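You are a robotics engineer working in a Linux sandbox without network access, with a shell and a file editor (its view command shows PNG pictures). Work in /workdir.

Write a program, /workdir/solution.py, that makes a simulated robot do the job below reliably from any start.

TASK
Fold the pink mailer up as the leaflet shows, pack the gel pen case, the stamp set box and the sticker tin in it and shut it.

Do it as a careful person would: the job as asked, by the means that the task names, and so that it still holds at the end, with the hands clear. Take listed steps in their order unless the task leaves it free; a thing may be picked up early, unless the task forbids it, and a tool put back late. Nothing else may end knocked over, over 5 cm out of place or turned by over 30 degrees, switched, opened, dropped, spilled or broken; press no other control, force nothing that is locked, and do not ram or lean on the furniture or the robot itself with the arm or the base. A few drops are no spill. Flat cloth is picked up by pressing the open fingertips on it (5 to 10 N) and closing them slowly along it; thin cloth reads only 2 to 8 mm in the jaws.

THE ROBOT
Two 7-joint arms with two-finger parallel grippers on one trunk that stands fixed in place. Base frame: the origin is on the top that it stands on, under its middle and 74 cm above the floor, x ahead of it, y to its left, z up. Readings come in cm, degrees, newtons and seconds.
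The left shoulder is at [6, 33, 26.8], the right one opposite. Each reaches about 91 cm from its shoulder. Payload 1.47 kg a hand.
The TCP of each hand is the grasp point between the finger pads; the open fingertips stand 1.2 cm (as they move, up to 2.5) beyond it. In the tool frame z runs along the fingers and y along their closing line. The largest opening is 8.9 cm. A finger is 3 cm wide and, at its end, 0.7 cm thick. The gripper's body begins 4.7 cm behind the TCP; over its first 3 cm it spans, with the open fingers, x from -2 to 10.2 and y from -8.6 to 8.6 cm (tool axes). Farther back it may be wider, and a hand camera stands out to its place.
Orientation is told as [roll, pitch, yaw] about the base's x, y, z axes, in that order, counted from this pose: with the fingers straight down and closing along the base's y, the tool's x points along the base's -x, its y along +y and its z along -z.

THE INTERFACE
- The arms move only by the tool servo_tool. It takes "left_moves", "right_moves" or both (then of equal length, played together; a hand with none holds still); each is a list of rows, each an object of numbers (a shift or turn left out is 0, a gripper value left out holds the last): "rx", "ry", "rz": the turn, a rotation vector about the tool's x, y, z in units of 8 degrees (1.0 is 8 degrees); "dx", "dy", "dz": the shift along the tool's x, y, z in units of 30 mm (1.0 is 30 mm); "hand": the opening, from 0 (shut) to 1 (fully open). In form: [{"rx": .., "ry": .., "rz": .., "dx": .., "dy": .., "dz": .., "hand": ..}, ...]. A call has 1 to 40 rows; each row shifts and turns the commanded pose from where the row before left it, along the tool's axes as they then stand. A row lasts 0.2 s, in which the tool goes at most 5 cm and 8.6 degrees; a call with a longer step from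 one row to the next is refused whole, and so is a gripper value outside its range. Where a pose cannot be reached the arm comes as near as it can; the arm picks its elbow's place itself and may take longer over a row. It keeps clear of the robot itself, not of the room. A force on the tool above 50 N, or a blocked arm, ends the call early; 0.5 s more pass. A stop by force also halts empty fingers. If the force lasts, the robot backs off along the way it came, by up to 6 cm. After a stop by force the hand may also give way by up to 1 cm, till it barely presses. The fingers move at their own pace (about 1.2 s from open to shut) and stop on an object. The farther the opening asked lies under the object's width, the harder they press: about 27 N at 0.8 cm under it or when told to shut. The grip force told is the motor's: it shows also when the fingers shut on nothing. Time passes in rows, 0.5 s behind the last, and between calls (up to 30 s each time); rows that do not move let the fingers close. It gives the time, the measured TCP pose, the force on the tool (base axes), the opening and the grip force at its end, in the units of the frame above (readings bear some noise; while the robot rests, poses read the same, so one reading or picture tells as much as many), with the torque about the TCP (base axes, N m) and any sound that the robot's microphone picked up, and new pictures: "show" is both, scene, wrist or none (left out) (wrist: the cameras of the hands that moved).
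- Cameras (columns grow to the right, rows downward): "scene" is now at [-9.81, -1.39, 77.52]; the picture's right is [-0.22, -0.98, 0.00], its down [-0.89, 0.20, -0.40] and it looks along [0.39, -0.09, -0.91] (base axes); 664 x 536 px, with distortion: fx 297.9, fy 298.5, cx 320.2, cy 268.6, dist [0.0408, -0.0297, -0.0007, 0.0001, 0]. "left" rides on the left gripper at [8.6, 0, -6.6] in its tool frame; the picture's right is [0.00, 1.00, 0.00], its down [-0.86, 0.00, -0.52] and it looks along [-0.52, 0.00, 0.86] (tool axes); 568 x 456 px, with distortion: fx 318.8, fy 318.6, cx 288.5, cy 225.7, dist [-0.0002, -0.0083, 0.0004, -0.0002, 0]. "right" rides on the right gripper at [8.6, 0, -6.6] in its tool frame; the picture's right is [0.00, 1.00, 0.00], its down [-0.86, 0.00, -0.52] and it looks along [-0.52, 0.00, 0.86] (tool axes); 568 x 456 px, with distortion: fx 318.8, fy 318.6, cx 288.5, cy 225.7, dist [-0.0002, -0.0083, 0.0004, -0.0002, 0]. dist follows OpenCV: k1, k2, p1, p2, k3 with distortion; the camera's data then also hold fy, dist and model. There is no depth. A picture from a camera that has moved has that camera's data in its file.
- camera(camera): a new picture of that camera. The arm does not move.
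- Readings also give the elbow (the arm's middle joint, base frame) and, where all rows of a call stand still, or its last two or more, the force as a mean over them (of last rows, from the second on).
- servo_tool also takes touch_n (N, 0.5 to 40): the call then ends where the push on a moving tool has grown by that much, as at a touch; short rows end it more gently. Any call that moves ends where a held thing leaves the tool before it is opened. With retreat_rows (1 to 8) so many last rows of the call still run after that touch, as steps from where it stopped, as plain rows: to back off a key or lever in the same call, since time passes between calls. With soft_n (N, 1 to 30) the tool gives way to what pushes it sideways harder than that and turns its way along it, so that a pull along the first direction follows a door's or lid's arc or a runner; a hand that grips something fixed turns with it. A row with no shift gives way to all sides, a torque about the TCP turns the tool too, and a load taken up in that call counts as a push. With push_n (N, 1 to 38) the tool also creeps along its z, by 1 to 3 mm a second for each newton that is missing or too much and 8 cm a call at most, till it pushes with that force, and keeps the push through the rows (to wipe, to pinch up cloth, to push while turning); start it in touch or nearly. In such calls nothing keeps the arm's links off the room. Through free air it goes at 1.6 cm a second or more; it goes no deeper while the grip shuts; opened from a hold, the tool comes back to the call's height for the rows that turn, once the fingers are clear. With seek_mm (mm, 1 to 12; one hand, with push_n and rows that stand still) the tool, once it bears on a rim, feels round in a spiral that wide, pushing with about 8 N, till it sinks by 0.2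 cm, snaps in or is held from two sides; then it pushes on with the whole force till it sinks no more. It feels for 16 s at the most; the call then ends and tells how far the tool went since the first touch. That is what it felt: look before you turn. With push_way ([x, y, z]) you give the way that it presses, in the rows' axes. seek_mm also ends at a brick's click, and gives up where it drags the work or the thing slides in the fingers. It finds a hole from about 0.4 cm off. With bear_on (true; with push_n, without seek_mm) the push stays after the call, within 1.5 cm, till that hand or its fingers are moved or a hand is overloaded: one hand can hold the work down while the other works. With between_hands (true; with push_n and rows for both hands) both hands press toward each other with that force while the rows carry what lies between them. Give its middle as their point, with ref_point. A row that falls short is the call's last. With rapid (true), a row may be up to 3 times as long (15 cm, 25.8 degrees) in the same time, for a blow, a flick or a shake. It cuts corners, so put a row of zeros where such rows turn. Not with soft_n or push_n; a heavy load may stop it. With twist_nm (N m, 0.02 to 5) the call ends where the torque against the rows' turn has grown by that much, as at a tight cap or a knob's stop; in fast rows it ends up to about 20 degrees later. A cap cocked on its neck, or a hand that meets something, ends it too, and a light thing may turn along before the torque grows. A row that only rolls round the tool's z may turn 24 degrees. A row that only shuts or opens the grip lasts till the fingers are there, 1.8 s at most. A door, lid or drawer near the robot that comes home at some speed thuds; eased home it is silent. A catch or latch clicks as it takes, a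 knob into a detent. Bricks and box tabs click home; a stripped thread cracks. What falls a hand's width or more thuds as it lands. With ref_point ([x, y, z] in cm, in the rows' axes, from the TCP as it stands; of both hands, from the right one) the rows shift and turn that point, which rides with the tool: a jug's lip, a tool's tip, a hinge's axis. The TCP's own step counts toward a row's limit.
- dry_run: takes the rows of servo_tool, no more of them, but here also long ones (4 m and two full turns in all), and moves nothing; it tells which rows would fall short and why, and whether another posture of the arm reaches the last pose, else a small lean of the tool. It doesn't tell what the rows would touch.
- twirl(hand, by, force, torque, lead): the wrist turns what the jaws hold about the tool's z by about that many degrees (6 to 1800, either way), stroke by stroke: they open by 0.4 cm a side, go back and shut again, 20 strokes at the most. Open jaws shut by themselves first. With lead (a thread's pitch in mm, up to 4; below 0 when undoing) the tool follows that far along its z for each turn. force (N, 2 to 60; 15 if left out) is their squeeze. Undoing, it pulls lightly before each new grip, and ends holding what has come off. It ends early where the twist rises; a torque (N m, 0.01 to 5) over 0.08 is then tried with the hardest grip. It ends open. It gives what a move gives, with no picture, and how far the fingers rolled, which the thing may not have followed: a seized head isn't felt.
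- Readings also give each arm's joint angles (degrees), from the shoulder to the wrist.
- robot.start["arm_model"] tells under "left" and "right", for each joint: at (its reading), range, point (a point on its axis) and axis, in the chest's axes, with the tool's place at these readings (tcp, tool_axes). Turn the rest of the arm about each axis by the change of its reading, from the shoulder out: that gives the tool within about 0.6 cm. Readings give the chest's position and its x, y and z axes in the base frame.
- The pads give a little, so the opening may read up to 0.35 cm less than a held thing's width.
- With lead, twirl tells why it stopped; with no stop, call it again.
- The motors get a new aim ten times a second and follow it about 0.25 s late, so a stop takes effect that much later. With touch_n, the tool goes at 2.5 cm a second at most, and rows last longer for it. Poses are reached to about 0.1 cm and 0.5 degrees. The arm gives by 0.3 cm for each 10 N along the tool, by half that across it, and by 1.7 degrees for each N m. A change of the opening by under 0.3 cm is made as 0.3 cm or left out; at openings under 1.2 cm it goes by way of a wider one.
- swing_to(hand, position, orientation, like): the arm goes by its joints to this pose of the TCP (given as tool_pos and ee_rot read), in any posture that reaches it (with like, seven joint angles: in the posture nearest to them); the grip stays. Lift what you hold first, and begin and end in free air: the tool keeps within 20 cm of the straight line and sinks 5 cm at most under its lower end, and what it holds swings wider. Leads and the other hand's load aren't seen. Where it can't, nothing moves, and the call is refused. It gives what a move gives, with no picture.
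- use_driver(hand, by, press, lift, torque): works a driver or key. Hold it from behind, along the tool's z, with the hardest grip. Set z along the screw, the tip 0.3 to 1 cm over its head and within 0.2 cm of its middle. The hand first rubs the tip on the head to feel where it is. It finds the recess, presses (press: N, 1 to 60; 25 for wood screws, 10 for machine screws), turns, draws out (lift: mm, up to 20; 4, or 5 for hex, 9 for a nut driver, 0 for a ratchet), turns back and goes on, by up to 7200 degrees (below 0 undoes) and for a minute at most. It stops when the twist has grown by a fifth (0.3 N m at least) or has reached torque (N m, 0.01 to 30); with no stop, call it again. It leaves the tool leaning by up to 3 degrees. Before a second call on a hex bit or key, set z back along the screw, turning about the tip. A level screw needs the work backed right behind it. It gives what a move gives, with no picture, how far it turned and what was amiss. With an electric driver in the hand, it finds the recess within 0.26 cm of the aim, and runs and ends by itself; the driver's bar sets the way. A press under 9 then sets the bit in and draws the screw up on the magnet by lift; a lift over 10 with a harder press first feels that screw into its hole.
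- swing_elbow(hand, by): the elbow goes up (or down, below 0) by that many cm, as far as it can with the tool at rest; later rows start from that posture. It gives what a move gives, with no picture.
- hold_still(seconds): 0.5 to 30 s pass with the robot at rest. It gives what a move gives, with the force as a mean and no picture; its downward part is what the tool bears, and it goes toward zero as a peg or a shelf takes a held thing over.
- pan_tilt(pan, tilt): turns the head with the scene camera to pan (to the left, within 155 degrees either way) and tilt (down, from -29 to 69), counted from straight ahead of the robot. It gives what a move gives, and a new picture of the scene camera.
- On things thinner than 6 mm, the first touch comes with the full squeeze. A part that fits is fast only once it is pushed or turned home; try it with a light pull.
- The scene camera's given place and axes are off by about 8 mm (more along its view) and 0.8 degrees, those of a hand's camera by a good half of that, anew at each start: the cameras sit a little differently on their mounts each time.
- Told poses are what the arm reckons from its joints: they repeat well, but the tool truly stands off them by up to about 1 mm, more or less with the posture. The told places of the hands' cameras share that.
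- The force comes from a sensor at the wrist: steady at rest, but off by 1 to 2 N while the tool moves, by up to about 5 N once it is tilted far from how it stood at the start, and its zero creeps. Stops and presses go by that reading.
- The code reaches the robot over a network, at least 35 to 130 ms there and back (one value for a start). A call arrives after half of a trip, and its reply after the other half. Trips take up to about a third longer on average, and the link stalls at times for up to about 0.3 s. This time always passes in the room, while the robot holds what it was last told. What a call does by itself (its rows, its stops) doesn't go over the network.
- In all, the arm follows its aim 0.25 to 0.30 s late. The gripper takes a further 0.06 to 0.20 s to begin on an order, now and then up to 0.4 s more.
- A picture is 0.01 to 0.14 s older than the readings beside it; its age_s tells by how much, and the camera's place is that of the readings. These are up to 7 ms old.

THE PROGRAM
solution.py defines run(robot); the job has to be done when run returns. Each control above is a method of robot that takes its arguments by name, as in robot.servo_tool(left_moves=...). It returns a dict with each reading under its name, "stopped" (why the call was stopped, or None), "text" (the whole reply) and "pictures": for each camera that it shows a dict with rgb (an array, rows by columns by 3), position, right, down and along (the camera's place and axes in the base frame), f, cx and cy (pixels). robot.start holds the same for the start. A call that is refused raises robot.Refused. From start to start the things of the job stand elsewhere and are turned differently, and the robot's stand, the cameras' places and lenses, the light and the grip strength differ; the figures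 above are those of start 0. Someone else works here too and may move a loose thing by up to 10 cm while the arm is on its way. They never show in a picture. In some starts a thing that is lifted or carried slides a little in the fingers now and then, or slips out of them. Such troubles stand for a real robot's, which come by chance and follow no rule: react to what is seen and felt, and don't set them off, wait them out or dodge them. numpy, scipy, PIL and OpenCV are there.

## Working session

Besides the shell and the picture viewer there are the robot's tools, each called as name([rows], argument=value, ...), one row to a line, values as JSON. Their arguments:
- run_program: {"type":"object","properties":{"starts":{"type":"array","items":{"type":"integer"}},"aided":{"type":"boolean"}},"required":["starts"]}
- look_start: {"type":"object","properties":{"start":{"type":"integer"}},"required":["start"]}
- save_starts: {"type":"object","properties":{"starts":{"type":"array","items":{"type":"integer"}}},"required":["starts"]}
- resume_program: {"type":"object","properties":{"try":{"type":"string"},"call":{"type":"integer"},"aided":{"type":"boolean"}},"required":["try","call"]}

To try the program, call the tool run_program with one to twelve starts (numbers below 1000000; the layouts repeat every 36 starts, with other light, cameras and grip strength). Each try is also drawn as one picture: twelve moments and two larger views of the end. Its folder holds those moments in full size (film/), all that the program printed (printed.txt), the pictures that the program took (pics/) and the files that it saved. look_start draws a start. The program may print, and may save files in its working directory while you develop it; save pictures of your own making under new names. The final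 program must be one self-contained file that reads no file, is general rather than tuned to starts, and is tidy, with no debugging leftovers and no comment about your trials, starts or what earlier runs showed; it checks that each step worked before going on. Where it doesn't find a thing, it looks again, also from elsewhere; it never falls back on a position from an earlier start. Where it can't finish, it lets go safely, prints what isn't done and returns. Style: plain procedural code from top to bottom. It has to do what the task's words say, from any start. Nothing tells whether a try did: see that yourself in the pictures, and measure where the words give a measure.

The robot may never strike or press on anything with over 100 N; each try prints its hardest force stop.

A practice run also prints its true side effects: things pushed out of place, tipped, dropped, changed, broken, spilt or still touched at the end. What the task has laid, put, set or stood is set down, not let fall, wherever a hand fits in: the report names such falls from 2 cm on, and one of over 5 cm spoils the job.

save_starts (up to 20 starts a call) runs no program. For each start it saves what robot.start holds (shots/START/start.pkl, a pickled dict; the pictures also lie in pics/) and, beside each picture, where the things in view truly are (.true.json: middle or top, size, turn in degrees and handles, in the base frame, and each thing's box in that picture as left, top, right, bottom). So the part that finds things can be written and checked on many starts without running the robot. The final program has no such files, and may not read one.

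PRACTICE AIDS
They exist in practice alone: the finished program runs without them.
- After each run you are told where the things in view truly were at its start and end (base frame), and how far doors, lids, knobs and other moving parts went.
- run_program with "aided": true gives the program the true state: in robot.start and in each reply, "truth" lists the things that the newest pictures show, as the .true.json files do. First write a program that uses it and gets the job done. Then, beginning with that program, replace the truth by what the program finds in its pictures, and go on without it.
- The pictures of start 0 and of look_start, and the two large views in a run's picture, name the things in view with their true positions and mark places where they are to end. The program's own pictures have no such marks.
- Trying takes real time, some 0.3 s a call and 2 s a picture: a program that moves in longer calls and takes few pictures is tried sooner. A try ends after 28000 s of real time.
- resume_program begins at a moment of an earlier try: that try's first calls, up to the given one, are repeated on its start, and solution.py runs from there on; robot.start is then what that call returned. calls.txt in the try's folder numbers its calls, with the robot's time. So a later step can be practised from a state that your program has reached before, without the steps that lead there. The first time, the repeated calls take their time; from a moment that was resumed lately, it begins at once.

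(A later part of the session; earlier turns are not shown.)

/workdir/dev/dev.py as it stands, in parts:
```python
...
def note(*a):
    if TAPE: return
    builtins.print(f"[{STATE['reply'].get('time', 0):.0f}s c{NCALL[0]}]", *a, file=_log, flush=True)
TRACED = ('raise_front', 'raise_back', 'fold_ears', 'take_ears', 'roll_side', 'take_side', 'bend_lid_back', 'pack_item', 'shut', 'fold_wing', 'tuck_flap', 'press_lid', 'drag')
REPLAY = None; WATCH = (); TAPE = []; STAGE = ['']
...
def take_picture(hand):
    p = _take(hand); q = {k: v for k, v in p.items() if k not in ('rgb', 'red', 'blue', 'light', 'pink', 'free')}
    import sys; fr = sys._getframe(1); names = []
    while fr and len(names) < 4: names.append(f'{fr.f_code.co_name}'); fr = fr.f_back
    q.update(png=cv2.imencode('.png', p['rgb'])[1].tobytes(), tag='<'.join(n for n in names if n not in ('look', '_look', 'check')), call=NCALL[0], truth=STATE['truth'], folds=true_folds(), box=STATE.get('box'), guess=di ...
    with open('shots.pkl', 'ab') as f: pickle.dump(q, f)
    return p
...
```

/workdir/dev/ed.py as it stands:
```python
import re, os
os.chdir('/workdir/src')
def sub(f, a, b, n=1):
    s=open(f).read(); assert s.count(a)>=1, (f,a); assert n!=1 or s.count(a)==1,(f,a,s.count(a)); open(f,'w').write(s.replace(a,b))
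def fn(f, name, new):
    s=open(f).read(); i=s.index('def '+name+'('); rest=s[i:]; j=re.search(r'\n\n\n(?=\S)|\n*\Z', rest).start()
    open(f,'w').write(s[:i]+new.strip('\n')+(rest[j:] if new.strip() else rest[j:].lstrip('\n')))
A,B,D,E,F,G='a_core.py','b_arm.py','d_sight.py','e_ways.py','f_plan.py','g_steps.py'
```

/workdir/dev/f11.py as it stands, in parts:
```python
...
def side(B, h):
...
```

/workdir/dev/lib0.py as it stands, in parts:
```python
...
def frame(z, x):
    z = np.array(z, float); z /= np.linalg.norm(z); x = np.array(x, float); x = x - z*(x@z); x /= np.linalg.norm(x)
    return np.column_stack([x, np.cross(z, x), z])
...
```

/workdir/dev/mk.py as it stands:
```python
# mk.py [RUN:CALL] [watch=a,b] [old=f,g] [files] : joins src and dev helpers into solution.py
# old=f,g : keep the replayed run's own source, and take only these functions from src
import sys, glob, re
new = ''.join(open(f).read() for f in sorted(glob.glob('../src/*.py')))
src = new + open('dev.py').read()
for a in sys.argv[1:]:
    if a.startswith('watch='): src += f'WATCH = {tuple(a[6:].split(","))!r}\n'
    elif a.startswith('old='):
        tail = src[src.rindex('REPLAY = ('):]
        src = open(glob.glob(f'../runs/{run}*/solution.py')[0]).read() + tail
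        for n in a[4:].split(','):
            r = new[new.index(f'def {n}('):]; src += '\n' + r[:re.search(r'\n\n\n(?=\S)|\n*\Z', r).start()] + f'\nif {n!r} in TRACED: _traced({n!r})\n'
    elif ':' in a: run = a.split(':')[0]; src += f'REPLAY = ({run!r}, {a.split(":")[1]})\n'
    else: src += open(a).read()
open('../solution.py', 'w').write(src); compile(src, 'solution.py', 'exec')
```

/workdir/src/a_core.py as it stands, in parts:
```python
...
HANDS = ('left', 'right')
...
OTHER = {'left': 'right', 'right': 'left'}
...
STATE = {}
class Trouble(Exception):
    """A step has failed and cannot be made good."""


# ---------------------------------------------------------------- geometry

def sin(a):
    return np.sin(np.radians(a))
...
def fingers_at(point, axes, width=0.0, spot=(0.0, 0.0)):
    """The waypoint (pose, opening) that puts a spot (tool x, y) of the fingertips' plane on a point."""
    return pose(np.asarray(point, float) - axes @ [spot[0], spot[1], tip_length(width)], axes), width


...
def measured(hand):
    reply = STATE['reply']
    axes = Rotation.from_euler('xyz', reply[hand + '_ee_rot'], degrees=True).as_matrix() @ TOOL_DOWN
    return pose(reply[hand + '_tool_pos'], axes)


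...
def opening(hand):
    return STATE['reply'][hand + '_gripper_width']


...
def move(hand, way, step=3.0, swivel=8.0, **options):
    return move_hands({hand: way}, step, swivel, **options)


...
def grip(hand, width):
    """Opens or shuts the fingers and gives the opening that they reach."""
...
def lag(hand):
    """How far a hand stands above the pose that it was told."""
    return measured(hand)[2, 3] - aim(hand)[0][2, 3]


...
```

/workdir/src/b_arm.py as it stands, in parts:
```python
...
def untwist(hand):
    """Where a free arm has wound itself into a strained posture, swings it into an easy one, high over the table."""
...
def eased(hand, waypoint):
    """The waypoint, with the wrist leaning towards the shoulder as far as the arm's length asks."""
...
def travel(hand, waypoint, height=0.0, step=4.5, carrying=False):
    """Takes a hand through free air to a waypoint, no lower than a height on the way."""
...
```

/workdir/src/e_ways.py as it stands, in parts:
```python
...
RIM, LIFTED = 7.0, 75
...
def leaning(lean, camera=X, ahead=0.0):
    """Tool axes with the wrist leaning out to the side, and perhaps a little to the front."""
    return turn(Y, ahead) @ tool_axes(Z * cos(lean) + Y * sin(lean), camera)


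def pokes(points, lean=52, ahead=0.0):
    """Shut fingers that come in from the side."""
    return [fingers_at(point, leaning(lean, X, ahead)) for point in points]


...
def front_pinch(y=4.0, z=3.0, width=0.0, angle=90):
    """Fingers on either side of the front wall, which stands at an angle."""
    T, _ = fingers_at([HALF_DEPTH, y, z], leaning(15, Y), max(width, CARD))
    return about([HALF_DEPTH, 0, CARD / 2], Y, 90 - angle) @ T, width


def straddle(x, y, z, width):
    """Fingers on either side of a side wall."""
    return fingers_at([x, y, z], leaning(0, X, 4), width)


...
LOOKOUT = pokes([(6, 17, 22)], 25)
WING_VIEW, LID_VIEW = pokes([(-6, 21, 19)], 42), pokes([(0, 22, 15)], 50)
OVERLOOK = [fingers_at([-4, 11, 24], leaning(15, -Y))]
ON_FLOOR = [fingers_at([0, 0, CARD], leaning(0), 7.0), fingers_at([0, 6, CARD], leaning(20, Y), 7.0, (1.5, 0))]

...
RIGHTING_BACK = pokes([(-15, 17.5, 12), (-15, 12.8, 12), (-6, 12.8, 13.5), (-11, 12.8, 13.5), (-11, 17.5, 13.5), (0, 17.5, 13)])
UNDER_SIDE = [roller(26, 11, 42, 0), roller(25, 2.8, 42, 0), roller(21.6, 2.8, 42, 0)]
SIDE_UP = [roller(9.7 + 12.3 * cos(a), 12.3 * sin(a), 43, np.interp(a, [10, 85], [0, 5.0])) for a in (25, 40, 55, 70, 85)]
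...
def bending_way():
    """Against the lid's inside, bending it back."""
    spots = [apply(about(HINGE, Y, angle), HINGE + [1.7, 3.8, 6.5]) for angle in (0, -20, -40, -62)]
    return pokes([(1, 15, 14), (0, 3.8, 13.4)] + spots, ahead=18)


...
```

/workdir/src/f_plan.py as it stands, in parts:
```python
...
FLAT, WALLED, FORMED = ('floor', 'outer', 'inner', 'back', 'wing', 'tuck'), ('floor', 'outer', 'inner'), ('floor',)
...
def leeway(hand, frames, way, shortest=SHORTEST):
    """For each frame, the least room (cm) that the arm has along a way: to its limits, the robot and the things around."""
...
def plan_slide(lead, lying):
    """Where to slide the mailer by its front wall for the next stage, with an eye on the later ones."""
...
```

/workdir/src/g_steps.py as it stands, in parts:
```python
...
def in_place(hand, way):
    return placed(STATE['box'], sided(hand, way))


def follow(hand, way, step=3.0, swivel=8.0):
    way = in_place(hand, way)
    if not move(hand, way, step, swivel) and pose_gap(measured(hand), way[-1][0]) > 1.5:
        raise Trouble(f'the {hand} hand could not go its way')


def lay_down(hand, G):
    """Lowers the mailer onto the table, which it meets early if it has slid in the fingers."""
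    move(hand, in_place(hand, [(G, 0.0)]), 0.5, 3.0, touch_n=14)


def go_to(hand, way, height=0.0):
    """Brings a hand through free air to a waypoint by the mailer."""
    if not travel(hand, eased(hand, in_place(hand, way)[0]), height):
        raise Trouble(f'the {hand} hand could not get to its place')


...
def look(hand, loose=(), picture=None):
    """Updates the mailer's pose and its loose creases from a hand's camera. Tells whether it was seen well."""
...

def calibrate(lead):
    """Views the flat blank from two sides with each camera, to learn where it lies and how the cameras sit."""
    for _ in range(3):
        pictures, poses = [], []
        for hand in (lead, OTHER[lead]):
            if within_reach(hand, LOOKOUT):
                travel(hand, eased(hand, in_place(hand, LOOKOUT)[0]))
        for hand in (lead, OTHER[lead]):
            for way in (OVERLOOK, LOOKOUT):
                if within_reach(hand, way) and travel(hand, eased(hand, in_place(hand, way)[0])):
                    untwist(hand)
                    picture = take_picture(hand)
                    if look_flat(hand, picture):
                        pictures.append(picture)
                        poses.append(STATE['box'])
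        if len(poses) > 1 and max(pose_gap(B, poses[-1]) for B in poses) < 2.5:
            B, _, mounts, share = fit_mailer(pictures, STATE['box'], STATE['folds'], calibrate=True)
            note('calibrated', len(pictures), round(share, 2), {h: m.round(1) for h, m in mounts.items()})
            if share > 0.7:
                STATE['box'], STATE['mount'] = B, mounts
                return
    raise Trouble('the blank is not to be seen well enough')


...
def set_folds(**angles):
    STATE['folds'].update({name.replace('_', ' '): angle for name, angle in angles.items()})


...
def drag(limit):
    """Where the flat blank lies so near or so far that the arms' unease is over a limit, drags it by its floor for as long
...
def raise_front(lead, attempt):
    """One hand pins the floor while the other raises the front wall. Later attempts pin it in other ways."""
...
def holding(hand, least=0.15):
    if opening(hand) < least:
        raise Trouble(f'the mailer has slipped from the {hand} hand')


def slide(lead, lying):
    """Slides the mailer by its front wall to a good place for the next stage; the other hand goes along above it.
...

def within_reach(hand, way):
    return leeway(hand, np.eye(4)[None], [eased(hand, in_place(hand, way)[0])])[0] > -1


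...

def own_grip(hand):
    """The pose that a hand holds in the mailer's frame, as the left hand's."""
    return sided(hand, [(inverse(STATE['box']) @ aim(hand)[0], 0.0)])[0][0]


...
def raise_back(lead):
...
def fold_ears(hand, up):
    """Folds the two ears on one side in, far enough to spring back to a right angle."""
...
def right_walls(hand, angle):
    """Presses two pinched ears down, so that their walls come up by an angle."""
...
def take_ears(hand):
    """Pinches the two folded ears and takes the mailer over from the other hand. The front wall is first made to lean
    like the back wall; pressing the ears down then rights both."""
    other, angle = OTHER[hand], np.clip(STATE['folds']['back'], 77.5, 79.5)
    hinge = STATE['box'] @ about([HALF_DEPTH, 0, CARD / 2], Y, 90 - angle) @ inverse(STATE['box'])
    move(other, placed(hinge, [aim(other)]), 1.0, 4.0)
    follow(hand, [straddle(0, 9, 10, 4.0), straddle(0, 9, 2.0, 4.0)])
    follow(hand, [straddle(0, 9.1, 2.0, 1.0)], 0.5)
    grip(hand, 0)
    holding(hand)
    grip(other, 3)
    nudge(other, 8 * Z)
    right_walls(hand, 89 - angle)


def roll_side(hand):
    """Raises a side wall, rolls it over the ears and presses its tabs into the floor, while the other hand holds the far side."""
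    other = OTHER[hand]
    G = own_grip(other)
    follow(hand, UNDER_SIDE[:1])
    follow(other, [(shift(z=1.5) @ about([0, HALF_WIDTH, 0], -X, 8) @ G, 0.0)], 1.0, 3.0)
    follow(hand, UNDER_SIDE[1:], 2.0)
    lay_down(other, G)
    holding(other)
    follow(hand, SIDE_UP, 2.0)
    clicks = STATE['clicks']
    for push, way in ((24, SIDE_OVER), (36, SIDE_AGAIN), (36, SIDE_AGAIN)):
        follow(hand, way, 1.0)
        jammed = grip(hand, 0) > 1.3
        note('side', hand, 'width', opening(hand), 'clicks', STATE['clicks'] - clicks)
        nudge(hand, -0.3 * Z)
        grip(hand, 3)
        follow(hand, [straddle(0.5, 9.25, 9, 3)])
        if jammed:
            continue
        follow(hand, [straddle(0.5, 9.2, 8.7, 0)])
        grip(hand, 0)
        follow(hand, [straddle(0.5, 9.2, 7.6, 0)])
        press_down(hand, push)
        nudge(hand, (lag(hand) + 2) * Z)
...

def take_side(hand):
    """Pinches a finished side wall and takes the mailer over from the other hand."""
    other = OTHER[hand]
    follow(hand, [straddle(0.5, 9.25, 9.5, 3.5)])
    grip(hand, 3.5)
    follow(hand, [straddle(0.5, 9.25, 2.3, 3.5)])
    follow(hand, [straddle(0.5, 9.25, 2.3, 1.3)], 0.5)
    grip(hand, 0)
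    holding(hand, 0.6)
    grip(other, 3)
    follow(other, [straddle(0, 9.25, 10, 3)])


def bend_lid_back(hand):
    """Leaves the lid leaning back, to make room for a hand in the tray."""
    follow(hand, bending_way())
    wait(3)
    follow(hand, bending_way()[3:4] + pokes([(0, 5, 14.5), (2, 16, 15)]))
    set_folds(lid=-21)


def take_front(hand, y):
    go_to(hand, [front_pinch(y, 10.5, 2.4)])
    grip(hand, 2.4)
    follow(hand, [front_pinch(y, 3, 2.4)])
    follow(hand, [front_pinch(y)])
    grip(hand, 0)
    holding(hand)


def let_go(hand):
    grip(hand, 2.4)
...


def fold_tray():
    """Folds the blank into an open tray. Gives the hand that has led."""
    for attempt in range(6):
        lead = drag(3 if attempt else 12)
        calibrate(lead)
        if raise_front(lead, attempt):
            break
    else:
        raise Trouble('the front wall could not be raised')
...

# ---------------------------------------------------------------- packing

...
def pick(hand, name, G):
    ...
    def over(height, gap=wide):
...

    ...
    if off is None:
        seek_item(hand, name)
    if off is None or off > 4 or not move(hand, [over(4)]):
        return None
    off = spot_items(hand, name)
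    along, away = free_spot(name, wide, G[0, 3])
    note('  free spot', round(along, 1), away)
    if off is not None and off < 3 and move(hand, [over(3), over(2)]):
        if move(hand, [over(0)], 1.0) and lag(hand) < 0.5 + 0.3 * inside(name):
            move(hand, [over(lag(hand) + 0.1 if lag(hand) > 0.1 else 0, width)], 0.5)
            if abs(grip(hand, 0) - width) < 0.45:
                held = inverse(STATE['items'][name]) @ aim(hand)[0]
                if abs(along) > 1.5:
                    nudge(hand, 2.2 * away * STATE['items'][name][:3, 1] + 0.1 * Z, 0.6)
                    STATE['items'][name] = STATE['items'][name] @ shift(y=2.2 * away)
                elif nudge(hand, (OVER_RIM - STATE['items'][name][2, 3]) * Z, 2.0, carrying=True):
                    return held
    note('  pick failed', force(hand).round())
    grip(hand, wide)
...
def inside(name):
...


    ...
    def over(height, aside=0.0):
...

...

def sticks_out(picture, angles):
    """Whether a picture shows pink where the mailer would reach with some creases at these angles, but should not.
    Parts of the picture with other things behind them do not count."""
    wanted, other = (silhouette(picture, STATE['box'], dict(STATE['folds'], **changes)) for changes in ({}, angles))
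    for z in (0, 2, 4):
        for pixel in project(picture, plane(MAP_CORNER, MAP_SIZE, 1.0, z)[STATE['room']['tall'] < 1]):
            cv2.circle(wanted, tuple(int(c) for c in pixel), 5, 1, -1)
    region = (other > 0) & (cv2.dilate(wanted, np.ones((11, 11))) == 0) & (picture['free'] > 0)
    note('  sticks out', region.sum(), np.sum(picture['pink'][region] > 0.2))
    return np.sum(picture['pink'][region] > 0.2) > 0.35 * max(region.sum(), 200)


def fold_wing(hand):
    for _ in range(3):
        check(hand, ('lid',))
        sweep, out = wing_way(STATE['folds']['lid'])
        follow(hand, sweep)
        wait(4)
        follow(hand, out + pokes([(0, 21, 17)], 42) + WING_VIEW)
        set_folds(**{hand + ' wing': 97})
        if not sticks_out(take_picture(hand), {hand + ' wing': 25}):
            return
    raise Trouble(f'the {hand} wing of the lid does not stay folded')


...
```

```bash
cd /workdir/dev; cat > /tmp/e2.py <<'EOF'
exec(open('/workdir/dev/ed.py').read())
sub(A, '''    """A step has failed and cannot be made good."""
''', '''    """A step has failed and cannot be made good."""


class Slip(Trouble):
    """The mailer has come out of the fingers and has to be taken anew."""
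''')
sub(E, '''OVERLOOK = [fingers_at([-4, 11, 24], leaning(15, -Y))]
''', '''LOOKOUTS = LOOKOUT + pokes([(12, 18, 28)], 15) + pokes([(8, 6, 36)], 0)
OVERLOOKS = [fingers_at(point, leaning(15, -Y)) for point in ([-4, 11, 24], [16, 8, 20])]
''')
sub(G, '''        for hand in (lead, OTHER[lead]):
            if within_reach(hand, LOOKOUT):
                travel(hand, eased(hand, in_place(hand, LOOKOUT)[0]))
        for hand in (lead, OTHER[lead]):
            for way in (OVERLOOK, LOOKOUT):
                if within_reach(hand, way) and travel(hand, eased(hand, in_place(hand, way)[0])):
''', '''        for hand in (lead, OTHER[lead]):
            for view in within_reach(hand, LOOKOUTS)[:1]:
                travel(hand, view)
        for hand in (lead, OTHER[lead]):
            for view in within_reach(hand, OVERLOOKS)[:1] + within_reach(hand, LOOKOUTS)[:1]:
                if travel(hand, view):
''')
s=open(G).read()
a=s.index('def within_reach'); b=s.index('def own_grip')
s=s[:a]+s[b:]
s=s.replace('''def calibrate(lead):''','''def within_reach(hand, views):
    """Those views of the mailer that an arm can reach, in the base frame."""
    views = [eased(hand, view) for view in in_place(hand, views)]
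    return [view for view in views if leeway(hand, np.eye(4)[None], [view])[0] > -1]


def check(hand, loose=()):
    """Looks at the mailer from the side, and from above if that shows too little."""
    for view in within_reach(hand, LOOKOUTS):
        if travel(hand, view):
            untwist(hand)
            if look(hand, loose):
                return
    raise Trouble('the mailer is not to be seen as it should be')


def calibrate(lead):''')
a=s.index('def sticks_out'); b=s.index('def fold_wing')
so=s[a:b]; s=s[:a]+s[b:]
s=s.replace('def within_reach', so+'def within_reach')
open(G,'w').write(s)
sub(G, "raise Trouble(f'the mailer has slipped from the {hand} hand')", "raise Slip(f'the mailer has slipped from the {hand} hand')")
sub(G, '''    lay_down(other, G)
    holding(other)
    follow(hand, SIDE_UP, 2.0)
''', '''    lay_down(other, G)
    follow(hand, SIDE_UP[:1], 2.0)
    set_folds(**{hand + ' outer': 25})
    picture = take_picture(hand)
    if any([sticks_out(picture, angles) for angles in ({hand + ' outer': 0}, {'front': 52})]) or opening(other) < 0.15:
        follow(hand, UNDER_SIDE[::-1], 2.0)
        set_folds(**{hand + ' outer': 0})
        raise Slip(f'the mailer keeps slipping from the {other} hand')
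    follow(hand, SIDE_UP[1:], 2.0)
''')
fn(G, 'take_front', '''def take_front(hand, y, angle=90):
    """Pinches the front wall, which stands at an angle, and brings it upright."""
    go_to(hand, [front_pinch(y, 10.5, 2.4, angle)])
    grip(hand, 2.4)
    follow(hand, [front_pinch(y, 3, 2.4, angle)])
    follow(hand, [front_pinch(y, angle=angle)])
    grip(hand, 0)
    holding(hand)
    follow(hand, [front_pinch(y, angle=a) for a in (*np.arange(angle, 90, 8), 90)], 1.0, 4.0)
    STATE['pinch'] = y
    set_folds(front=90)''')
s=open(G).read()
a=s.index('def fold_tray'); b=s.index('# ---------------------------------------------------------------- packing')
s=s[:a]+'''def take_anew(lead):
    """Lets go of the mailer, looks how it lies and takes it by a finished side, or else by its front wall."""
    for hand in HANDS:
        if 0.15 < opening(hand) or measured(hand)[2, 3] < RIM:
            let_go(hand)
        go_to(hand, LOOKOUT)
    if locked(lead):
        check(lead, ('lid',))
        pinch_side(lead)
    else:
        set_folds(front=52, back=min(STATE['folds'].get('back', 0), 72))
        check(lead, ('front', 'back'))
        take_front(lead, 4, STATE['folds']['front'])


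def locked(hand):
    return STATE['folds'].get(hand + ' inner') == 90


def fold_walls(lead):
    """Does what is still to be done to the walls, while the leading hand holds the front wall or its finished side."""
    helper = OTHER[lead]
    if helper + ' back ear' not in STATE['folds']:
        if STATE['folds'].get('back', 0) < 57:
            slide(lead, FLAT)
            raise_back(lead)
        if slide(lead, WALLED):
            check(helper, ('back',))
        fold_ears(helper, 1.5)
    if not locked(lead):
        take_ears(helper)
        bend_lid_back(lead)
        if lead + ' back ear' not in STATE['folds']:
            fold_ears(lead, 1.8)
        check(lead, ('lid', 'back'))
        if STATE['folds']['back'] < 85.5:
            right_walls(helper, min(88 - STATE['folds']['back'], 6))
        roll_side(lead)
        pinch_side(lead)
        grip(helper, 3)
        follow(helper, [straddle(0, 9.25, 10, 3)])
    check(helper, ('lid',))
    roll_side(helper)


def fold_tray():
    """Folds the blank into an open tray. Gives the hand that has led."""
    for attempt in range(6):
        lead = drag(3 if attempt else 12)
        calibrate(lead)
        if raise_front(lead, attempt):
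            break
    else:
        raise Trouble('the front wall could not be raised')
    for attempt in range(5):
        try:
            if attempt:
                take_anew(lead)
            fold_walls(lead)
            break
        except Slip as why:
            note('SLIP', why)
            if attempt == 4:
                raise
    set_folds(front=89, back=89)
    check(OTHER[lead], ('lid',))
    let_go(lead)
    STATE['pinch'] = 4.0
    if plan_slide(lead, FORMED):
        take_front(lead, 4)
        slide(lead, FORMED)
        let_go(lead)
    return lead


'''+s[b:]
open(G,'w').write(s)
fn(G,'take_side','''def pinch_side(hand):
    """Pinches a finished side wall."""
    follow(hand, [straddle(0.5, 9.25, 9.5, 3.5)])
    grip(hand, 3.5)
    follow(hand, [straddle(0.5, 9.25, 2.3, 3.5)])
    follow(hand, [straddle(0.5, 9.25, 2.3, 1.3)], 0.5)
    grip(hand, 0)
    holding(hand, 0.6)''')
sub(G, '''    other, angle = OTHER[hand], np.clip(STATE['folds']['back'], 77.5, 79.5)
''', '''    follow(hand, RIGHTING_BACK)
    set_folds(back=79)
    check(hand, ('back', 'lid') if 'lid' in STATE['folds'] else ('back',))
    other, angle = OTHER[hand], np.clip(STATE['folds']['back'], 77.5, 79.5)
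''')
sub(G, '''    follow(hand, bending_way())
''', '''    check(hand)
    follow(hand, bending_way())
''')
sub(G, '''    set_folds(lid=-21)
''', '''    set_folds(lid=-21)
    check(hand, ('lid',))
''')
EOF
python3 /tmp/e2.py; cd /workdir/dev; sed -i "s/'take_side'/'pinch_side', 'take_anew'/" dev.py; grep -n 'def take_ears' -A 20 ../src/g_steps.py; grep -n 'def raise_back' -A 16 ../src/g_steps.py
```

```text
308:def take_ears(hand):
309-    """Pinches the two folded ears and takes the mailer over from the other hand. The front wall is first made to lean
310-    like the back wall; pressing the ears down then rights both."""
311-    follow(hand, RIGHTING_BACK)
312-    set_folds(back=79)
313-    check(hand, ('back', 'lid') if 'lid' in STATE['folds'] else ('back',))
314-    other, angle = OTHER[hand], np.clip(STATE['folds']['back'], 77.5, 79.5)
315-    hinge = STATE['box'] @ about([HALF_DEPTH, 0, CARD / 2], Y, 90 - angle) @ inverse(STATE['box'])
316-    move(other, placed(hinge, [aim(other)]), 1.0, 4.0)
317-    follow(hand, [straddle(0, 9, 10, 4.0), straddle(0, 9, 2.0, 4.0)])
318-    follow(hand, [straddle(0, 9.1, 2.0, 1.0)], 0.5)
319-    grip(hand, 0)
320-    holding(hand)
321-    grip(other, 3)
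322-    nudge(other, 8 * Z)
323-    right_walls(hand, 89 - angle)
324-
325-
326-def roll_side(hand):
327-    """Raises a side wall, rolls it over the ears and presses its tabs into the floor, while the other hand holds the far side."""
328-    other = OTHER[hand]
266:def raise_back(lead):
267-    helper = OTHER[lead]
268-    follow(lead, [(about([HALF_DEPTH, 0, CARD / 2], Y, LIFTED - 90) @ own_grip(lead), 0.0)], 1.0, 4.0)
269-    set_folds(front=90)
270-    check(helper)
271-    for _ in range(3):
272-        tip_floor(lead)
273-        holding(lead)
274-        set_folds(back=66)
275-        check(helper, ('back',))
276-        if STATE['folds']['back'] > 57:
277-            return
278-    raise Trouble('the back wall does not stay up')
279-
280-
281-def fold_ears(hand, up):
282-    """Folds the two ears on one side in, far enough to spring back to a right angle."""
```

```bash
cd /workdir/dev; cat > /tmp/e3.py <<'EOF'
exec(open('/workdir/dev/ed.py').read())
sub(G, "Y, LIFTED - 90) @ own_grip(lead)", "Y, STATE['folds']['front'] - 90) @ own_grip(lead)")
sub(G, """        holding(lead)
        set_folds(back=66)
""", """        set_folds(back=66)
        holding(lead)
""")
sub(G, "check(lead, ('front', 'back'))", "check(lead, ('back', 'front'))")
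EOF
python3 /tmp/e3.py; cd /workdir/dev; grep calibrated ../runs/100_start436/log.txt; python3 mk.py 100_start436:135
```

```text
[60s c27] calibrated 4 0.95 {'left': array([-0.2, -0.2, -0.8, -0.1,  0.2, -0.2]), 'right': array([-0.2,  0.2, -1. , -0.3,  0. ,  0.2])}
```

resume_program(try="100_start436", call=135, aided=true)

```text
start 436: the program ran to its end; ended at 712 s after 250 calls; force stops 0; side effects: none; picture: runs/102_start436/film.png
truly, at the start (base frame, cm): pink mailer middle [26.1, -29.5, 0.2], turned 94.0 degrees; gel pen case middle [18.4, 18.7, 1.4], turned 37.0 degrees; pink mailer inside top [25.7, -29.6, 0.3], turned 94.0 degrees; stamp set box middle [23.5, 11.9, 1.5], turned 37.0 degrees; sticker tin middle [28.5, 5.0, 1.4], turned 37.0 degrees; pink mailer left front ear middle [35.9, -40.6, 0.2], turned to -0.0 degrees (shut 90.0, open 0.0); pink mailer front wall middle [35.1, -28.8, 0.2], turned to 0.0 degrees (shut 90.0, open 0.0); order board middle [23.5, 11.9, 0.3], turned 37.0 degrees; pink mailer right front ear middle [34.1, -17.1, 0.2], turned to -0.0 degrees (shut 90.0, open 0.0); pink mailer right inner wall middle [24.5, -9.3, 0.2], turned to 0.0 degrees (shut 90.0, open 0.0); pink mailer right wall top middle [24.8, -13.0, 0.2], turned to 0.0 degrees (shut 90.0, open 0.0); pink mailer back wall middle [17.0, -30.2, 0.2], turned to -0.0 degrees (shut 90.0, open 0.0)
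truly, at the end (base frame, cm): pink mailer middle [37.1, -29.0, 0.2], turned 88.0 degrees; pink mailer inside top [36.7, -29.0, 0.3], turned 88.0 degrees; stamp set box middle [37.7, -29.1, 2.8], turned 88.0 degrees; sticker tin middle [37.2, -29.6, 4.4], turned 89.0 degrees; pink mailer right wall top middle [37.4, -19.7, 6.9], turned to 88.6 degrees (shut 90.0, open 0.0); pink mailer right lid wing middle [37.1, -20.7, 4.3], turned to 95.0 degrees (shut 90.0, open 0.0); pink mailer right outer wall middle [37.4, -19.4, 3.5], turned to 89.6 degrees (shut 90.0, open 0.0); pink mailer right inner wall middle [37.4, -20.1, 3.6], turned to 90.7 degrees (shut 90.0, open 0.0); pink mailer lid middle [36.9, -29.0, 6.7], turned to 91.5 degrees (shut 90.0, open 0.0); pink mailer tuck flap middle [42.5, -29.1, 3.6], turned to 88.1 degrees (shut 90.0, open 0.0); pink mailer front wall middle [42.8, -29.1, 3.5], turned to 90.5 degrees (shut 90.0, open 0.0); pink mailer back wall middle [31.3, -28.8, 3.5], turned to 89.6 degrees (shut 90.0, open 0.0); pink mailer left wall top middle [36.8, -38.2, 6.9], turned to 82.6 degrees (shut 90.0, open 0.0); pink mailer left outer wall middle [36.8, -38.6, 3.5], turned to 89.6 degrees (shut 90.0, open 0.0); pink mailer left lid wing middle [36.6, -37.0, 4.3], turned to 98.3 degrees (shut 90.0, open 0.0); pink mailer left inner wall middle [36.8, -37.9, 3.6], turned to 96.7 degrees (shut 90.0, open 0.0)
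truly, parts that move: pink mailer left front ear turns from 90 (shut) to 0 (open) degrees: -0 at the start, -0 to 92.4 on the way, 89.5 at the end; pink mailer front wall turns from 90 (shut) to 0 (open) degrees: 0 at the start, 0 to 91 on the way, 90.5 at the end; pink mailer right front ear turns from 90 (shut) to 0 (open) degrees: -0 at the start, -0 to 97.9 on the way, 89.5 at the end; pink mailer right inner wall turns from 90 (shut) to 0 (open) degrees: 0 at the start, 0 to 108.9 on the way, 90.7 at the end; pink mailer right wall top turns from 90 (shut) to 0 (open) degrees: 0 at the start, 0 to 89.6 on the way, 88.6 at the end; pink mailer back wall turns from 90 (shut) to 0 (open) degrees: -0 at the start, -0 to 90 on the way, 89.6 at the end; pink mailer right back ear turns from 90 (shut) to 0 (open) degrees: 90.5 at the start, 87.6 to 98 on the way, 89.5 at the end; pink mailer right outer wall turns from 90 (shut) to 0 (open) degrees: 0.3 at the start, 0.2 to 90.4 on the way, 89.6 at the end
Done: the mailer is folded, packed and shut.
```

```bash
cd /workdir/dev; cat ../runs/102_start436/log.txt | cut -c1-200 | head -70
```

```text
--- live 135 244.2 245.4
[245s c135] == roll_side right
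[281s c139] stopped: stopped in row 4 (left hand): the force on the tool changed by as much as was asked; the commanded pose now lies on the row's line, as far along as the tool got
[282s c141]   sticks out 19909 19084
[282s c141]   sticks out 5524 4951
[285s c142] SLIP the mailer keeps slipping from the left hand
[285s c142] == take_anew right
[292s c148] look r ok 0.89 moved(0.6 -1.0 6) back=74 front=53 | true (-0.2 0.3 z0.2 y-1 t0) lfe=85 rbe=88
[304s c154] == take_ears left
[312s c157] look l ok 0.98 moved(0.4 0.2 1) back=76 lid=-15 | true (-0.3 -0.0 z0.2 y-0 t0) rbe=88 back=76 lfe=85 lid=-14
[332s c176]   pressed 12 12 0.01 1.05
[333s c177] == bend_lid_back right
[337s c179] look r ok 0.88 moved(-0.2 -0.4 -0) | true (-0.2 0.3 z0.2 y0 t0) back=84 rbe=88
[348s c184] look r ok 0.94 moved(-0.0 -0.0 0) lid=-26 | true (-0.2 0.3 z0.2 y-0 t0) back=83 lid=-20 rbe=88
[349s c186] look r ok 0.96 moved(0.0 0.0 0) lid=-22 back=85 | true (-0.2 0.3 z0.2 y-0 t0) back=83 lid=-20 rbe=88
[357s c196]   pressed 3 10 0.04 0.85
[358s c197] == roll_side right
[366s c203]   sticks out 20031 0
[366s c203]   sticks out 5358 0
[376s c206] side right width 0.92 clicks 2
[387s c216]   clicks 2
[387s c216] == pinch_side right
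[401s c225] look l ok 0.94 moved(0.1 0.0 1) lid=-22 | true (-0.2 -0.0 z0.2 y-1 t0) ri=98 rt=82 lid=-20 lfe=88 lbe=88
[401s c225] == roll_side left
[409s c231]   sticks out 21607 0
[409s c231]   sticks out 4660 0
[419s c234] side left width 0.97 clicks 0
[431s c245]   clicks 2
[433s c247] look l ok 0.94 moved(0.0 -0.1 -0) lid=-21 | true (-0.3 0.0 z0.2 y-0 t0) ri=98 rt=82 lid=-20
[447s c255] plan floor 2 [array([ 36., -28.,  -2.])] (np.float64(0.3), np.float64(1.8))
[450s c256]   tilt 0.0
[455s c259] == pack_item gel pen case
[455s c259]   with left 5 0.0
[460s c260]   cross low 0 13.6
[465s c262]   item fit 0.7 off 0.5 true at (-0.0 0.0 z1.5 y1 t0)
[465s c262]   item fit 0.71 off 0.7 true at (-0.1 -0.1 z1.4 y-1 t0)
[465s c262]   item fit 0.58 off 1.0 true at (0.1 0.1 z1.4 y1 t0)
[467s c264]   item fit 0.66 off 0.3 true at (-0.1 0.1 z1.5 y0 t0)
[467s c264]   item not seen 0.16
[467s c264]   item fit 0.62 off 0.2 true at (-0.1 0.2 z1.4 y1 t0)
[467s c264]   free spot -0.0 0.0
[474s c269]   cross low 1 4.8
[485s c272]   put True 3.92 [-1.  1.  5.]
[488s c274]   cross low 0 4.1
[489s c276] look l ok 0.81 moved(0.2 0.0 -0) | true (0.1 0.2 z0.2 y-0 t0) rt=82 ri=97
[489s c276]   item fit 0.67 off 0.1 true at (0.2 0.1 z1.1 y1 t0)
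[489s c276]   in box [ 1.  -0.  89.7]
[489s c276] == pack_item stamp set box
[489s c276]   with right 0 3.3
[497s c277]   cross low 0 16.4
[504s c279]   item fit 0.78 off 0.2 true at (-0.3 -0.0 z1.4 y-1 t0)
[504s c279]   item fit 0.73 off 0.0 true at (-0.1 0.1 z1.5 y0 t0)
[506s c281]   item fit 0.71 off 0.2 true at (-0.4 0.2 z1.4 y-1 t0)
[506s c281]   item fit 0.72 off 0.1 true at (-0.2 0.1 z1.5 y0 t0)
[506s c281]   free spot 0.0 0.0
[513s c286] stopped: stopped in row 5 (right hand): the held thing left the tool; the commanded pose is now the measured one
[513s c286]   pick failed [ 0. -0. -0.]
[523s c289]   with right 1 3.3
[523s c289]   cross low 0 14.7
[531s c291]   item fit 0.77 off 0.6 true at (0.2 0.1 z1.4 y-1 t0)
[531s c291]   item fit 0.56 off 0.5 true at (0.1 0.2 z1.5 y1 t0)
[533s c293]   item fit 0.68 off 0.1 true at (0.1 0.2 z1.4 y-1 t0)
[533s c293]   item fit 0.63 off 0.3 true at (0.2 0.2 z1.5 y0 t0)
[533s c293]   free spot 0.0 0.0
[540s c298]   cross low 1 4.4
[555s c302]   put True 4.8 [ 0. -0. -0.]
[558s c304]   cross low 0 3.3
[559s c306] look r ok 0.76 moved(-0.0 -0.1 0) | true (-0.0 0.4 z0.2 y-0 t0) rt=82 ri=97
[559s c306]   item fit 0.73 off 0.3 true at (0.3 -0.0 z2.8 y-1 t0)
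[559s c306]   in box [ 0.7 -0.  90.6]
```

```bash
cd /workdir/dev; python3 sm.py 102_ | tail -8;  grep -n -A75 'pack_item gel' ../runs/100_start415/log.txt | cut -c1-170 | grep -v 'cross low'
```

```text
# 102_start436 [708s c383] Done: the mailer is folded, packed and shut.
   [281s c139] stopped: stopped in row 4 (left hand): the force on the tool changed by as much as was asked
   [282s c141]   sticks out 19909 19084
   [282s c141]   sticks out 5524 4951
   [292s c148] look r ok 0.89 moved(0.6 -1.0 6) back=74 front=53 | true (-0.2 0.3 z0.2 y-1 t0) lfe=85 rbe=88
   [467s c264]   item not seen 0.16
   [513s c286] stopped: stopped in row 5 (right hand): the held thing left the tool
   [513s c286]   pick failed [ 0. -0. -0.]
54:[361s c207] == pack_item gel pen case
55-[361s c207]   with right 0 3.3
57-[373s c210]   item fit 0.73 off 1.8 true at (-0.1 0.0 z1.5 y0 t0)
58-[373s c210]   item fit 0.74 off 1.4 true at (-0.0 0.1 z1.4 y1 t0)
59-[373s c210]   item fit 0.74 off 1.5 true at (-0.0 0.1 z1.4 y0 t0)
60-[375s c212]   item fit 0.63 off 0.5 true at (-0.2 -0.0 z1.5 y2 t0)
61-[375s c212]   item not seen 0.18
62-[375s c212]   item fit 0.76 off 0.1 true at (-0.1 0.0 z1.4 y0 t0)
63-[375s c212]   free spot 0.0 0.0
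65-[395s c220]   put True 3.92 [-1.  0.  4.]
67-[399s c224] look r ok 0.69 moved(0.5 1.1 -0) | true (0.1 0.2 z0.2 y1 t0)
68-[399s c224]   item fit 0.72 off 0.3 true at (-0.1 0.1 z1.1 y0 t0)
69-[399s c224]   in box [ 1.  -0.6 90.5]
70-[399s c224]   with left 0 8.4
72-[411s c227]   item fit 0.75 off 0.3 true at (-0.1 0.0 z1.1 y1 t0)
73-[413s c229]   item fit 0.68 off 0.1 true at (-0.2 0.1 z1.1 y1 t0)
74-[413s c229]   free spot 0.0 0.0
75-[416s c231]   pick failed [-1.  2. 12.]
76-[424s c234]   with right 0 7.8
78-[430s c236]   item fit 0.72 off 0.5 true at (0.0 0.1 z1.1 y-1 t0)
79-[432s c238]   item fit 0.68 off 0.4 true at (0.0 0.1 z1.1 y1 t0)
80-[432s c238]   free spot 0.0 0.0
81-[434s c240]   pick failed [-4. -0. 14.]
82-[442s c243]   with left 0 8.4
84-[450s c245]   item fit 0.74 off 0.2 true at (-0.1 0.0 z1.1 y1 t0)
85-[452s c247]   item fit 0.68 off 0.1 true at (0.0 0.0 z1.1 y1 t0)
86-[452s c247]   free spot 0.0 0.0
87-[454s c249]   pick failed [-1.  2. 12.]
88-[462s c252]   with right 5 6.9
90-[468s c254]   item fit 0.73 off 0.5 true at (0.1 0.1 z1.1 y-1 t0)
91-[470s c256]   item fit 0.6 off 0.0 true at (0.1 0.1 z1.1 y-1 t0)
92-[470s c256]   free spot -0.0 0.0
93-[473s c258]   pick failed [-3. -0. 15.]
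94-[480s c261]   with right 3 6.6
96-[486s c263]   item fit 0.75 off 0.3 true at (0.1 0.1 z1.1 y0 t0)
97-[488s c265]   item fit 0.64 off 0.0 true at (0.1 0.1 z1.1 y0 t0)
98-[488s c265]   free spot 0.0 0.0
99-[490s c267]   pick failed [-3. -1. 15.]
100-[498s c270]   with right 0 7.8
102-[505s c272]   item fit 0.72 off 0.4 true at (0.0 0.0 z1.1 y1 t0)
103-[506s c274]   item fit 0.68 off 0.1 true at (-0.1 0.1 z1.1 y1 t0)
104-[506s c274]   free spot 0.0 0.0
106-[519s c282]   put True 3.92 [-0. -0. -0.]
108-[523s c286] look r ok 0.68 moved(0.3 -0.7 -1) | true (0.2 0.2 z0.2 y0 t0) rt=85 ri=94
109-[523s c286]   item fit 0.73 off 0.6 true at (-0.1 0.1 z1.1 y0 t0)
110-[523s c286]   in box [ 0.8  0.4 90.2]
111-[523s c286] == pack_item stamp set box
112-[523s c286]   with left 0 3.3
113-[528s c287]   cross high
114-[540s c290]   item fit 0.76 off 0.1 true at (-0.1 0.2 z1.4 y1 t0)
115-[540s c290]   item fit 0.72 off 0.6 true at (-0.0 0.1 z1.5 y0 t0)
116-[542s c292]   item fit 0.62 off 0.0 true at (-0.1 0.2 z1.4 y1 t0)
117-[542s c292]   item fit 0.72 off 0.1 true at (-0.1 0.0 z1.5 y0 t0)
118-[542s c292]   free spot 0.0 0.0
119-[550s c297]   cross high
120-[561s c300]   put True 4.8 [ 1. -0.  0.]
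122-[565s c304] look l ok 0.77 moved(-0.5 0.1 0) | true (0.2 0.1 z0.2 y0 t0) rt=85 ri=94
123-[565s c304]   item fit 0.82 off 0.5 true at (-0.1 0.0 z2.8 y1 t0)
124-[565s c304]   in box [ 0.7 -0.1 89.2]
125-[565s c304] == pack_item sticker tin
126-[565s c304]   with left 0 0.9
128-[572s c306]   item fit 0.77 off 0.2 true at (0.1 0.0 z1.4 y1 t0)
129-[574s c308]   item fit 0.73 off 0.2 true at (-0.1 0.0 z1.4 y1 t0)
```

```bash
cd /workdir/dev; sed -n 46,54p ../runs/100_start415/log.txt | cut -c1-170; for d in ../runs/100_* ../runs/098_* ../runs/09[0-2]*; do echo $(basename $d) $(grep -c 'plan floor.*\[array' $d/log.txt) $(grep -m1 -A4 'put True' $d/log.txt | grep -E 'put|look' | sed 's/.*put True//; s/.*look/look/; s/|.*//'); done | grep look
```

```text
[293s c165] == take_side right
[305s c174] look l ok 0.93 moved(0.4 0.0 -0) lid=-19 | true (-0.2 -0.0 z0.2 y-0 t0) lid=-17
[305s c174] == roll_side left
[322s c181] side left width 0.92 clicks 0
[337s c194]   clicks 2
[338s c196] look l ok 0.88 moved(0.1 -0.0 -0) lid=-17 | true (-0.2 -0.0 z0.2 y0 t0) lid=-17
[351s c203] plan floor 15 [array([ 50.,  -7., -14.])] (np.float64(1.7), np.float64(10.3))
[354s c204]   tilt 0.0
[361s c207] == pack_item gel pen case
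100_start415 1 3.92 [-1. 0. 4.] look r ok 0.69 moved(0.5 1.1 -0)
100_start419 0 3.93 [-1. -0. 1.] look r ok 0.75 moved(0.1 -0.2 0)
100_start426 0 3.93 [-2. 1. 10.] look r ok 0.75 moved(0.2 -0.1 1)
100_start433 0 3.92 [-0. 0. 3.] look l ok 0.70 moved(0.5 -0.3 2)
100_start437 0 3.92 [-1. 0. 4.] look l ok 0.64 moved(0.1 -0.1 -1)
098_start396 1 3.96 [-2. -1. 7.] look r ok 0.80 moved(0.3 -0.1 -0)
098_start413 0 3.92 [-0. -0. 0.] look r ok 0.88 moved(0.0 0.2 1)
098_start415 1 3.92 [-2. 0. 5.] look r ok 0.83 moved(0.3 0.9 -0)
098_start419 0 3.96 [ 0. 0. -0.] look r ok 0.79 moved(0.1 0.2 0)
098_start426 0 3.96 [-1. 1. 7.] look r ok 0.65 moved(0.3 -0.0 1)
091_start16 1 3.94 [-0. -1. 1.] look r ok 0.72 moved(-0.1 -0.2 -0)
091_start21 0 3.92 [-0. 0. 5.] look l ok 0.78 moved(0.8 -0.1 0)
091_start24 0 3.93 [-0. -1. 2.] look r ok 0.81 moved(-0.0 0.2 -0)
091_start25 0 3.96 [0. 0. 0.] look r ok 0.78 moved(0.1 0.1 -1)
091_start26 0 3.92 [-0. -1. 1.] look r ok 0.78 moved(-0.2 0.1 1)
091_start27 0 3.92 [-1. -0. 2.] look r ok 0.84 moved(0.0 0.1 1)
092_start19 1 3.91 [ 1. -1. 1.] look r ok 0.64 moved(0.1 -0.2 0)
092_start31 0 3.92 [-1. 0. 6.] look r ok 0.82 moved(0.0 0.2 0)
092_start32 1 3.97 [-1. 1. 2.] look r ok 0.88 moved(-0.1 0.0 0)
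092_start33 1 3.95 [-0. -0. -1.] look r ok 0.66 moved(-0.1 0.2 -0)
092_start34 1 3.95 [0. 0. 1.] look l ok 0.82 moved(0.1 -0.3 -0)
092_start35 0 3.96 [ 0. 0. -0.] look r ok 0.80 moved(-0.1 0.2 0)
```

```bash
cd /workdir/dev; cat > /tmp/e4.py <<'EOF'
exec(open('/workdir/dev/ed.py').read())
sub(G, """        slide(lead, FORMED)
        let_go(lead)
""", """        slide(lead, FORMED)
        let_go(lead)
        check(OTHER[lead], ('lid',))
""")
sub(G, """        if move(hand, [over(0)], 1.0) and lag(hand) < 0.5 + 0.3 * inside(name):
            move(hand, [over(lag(hand) + 0.1 if lag(hand) > 0.1 else 0, width)], 0.5)
""", """        # In the tray, the hand gets all the way down past the walls only as it closes.
        if move(hand, [over(0.6 * inside(name))], 1.0) and lag(hand) < 0.5:
            move(hand, [over(lag(hand) + 0.1 if lag(hand) > 0.1 else 0.1 * inside(name), width)], 0.5)
""")
EOF
python3 /tmp/e4.py; cd /workdir/dev; python3 mk.py
```

```text
(no output)
```

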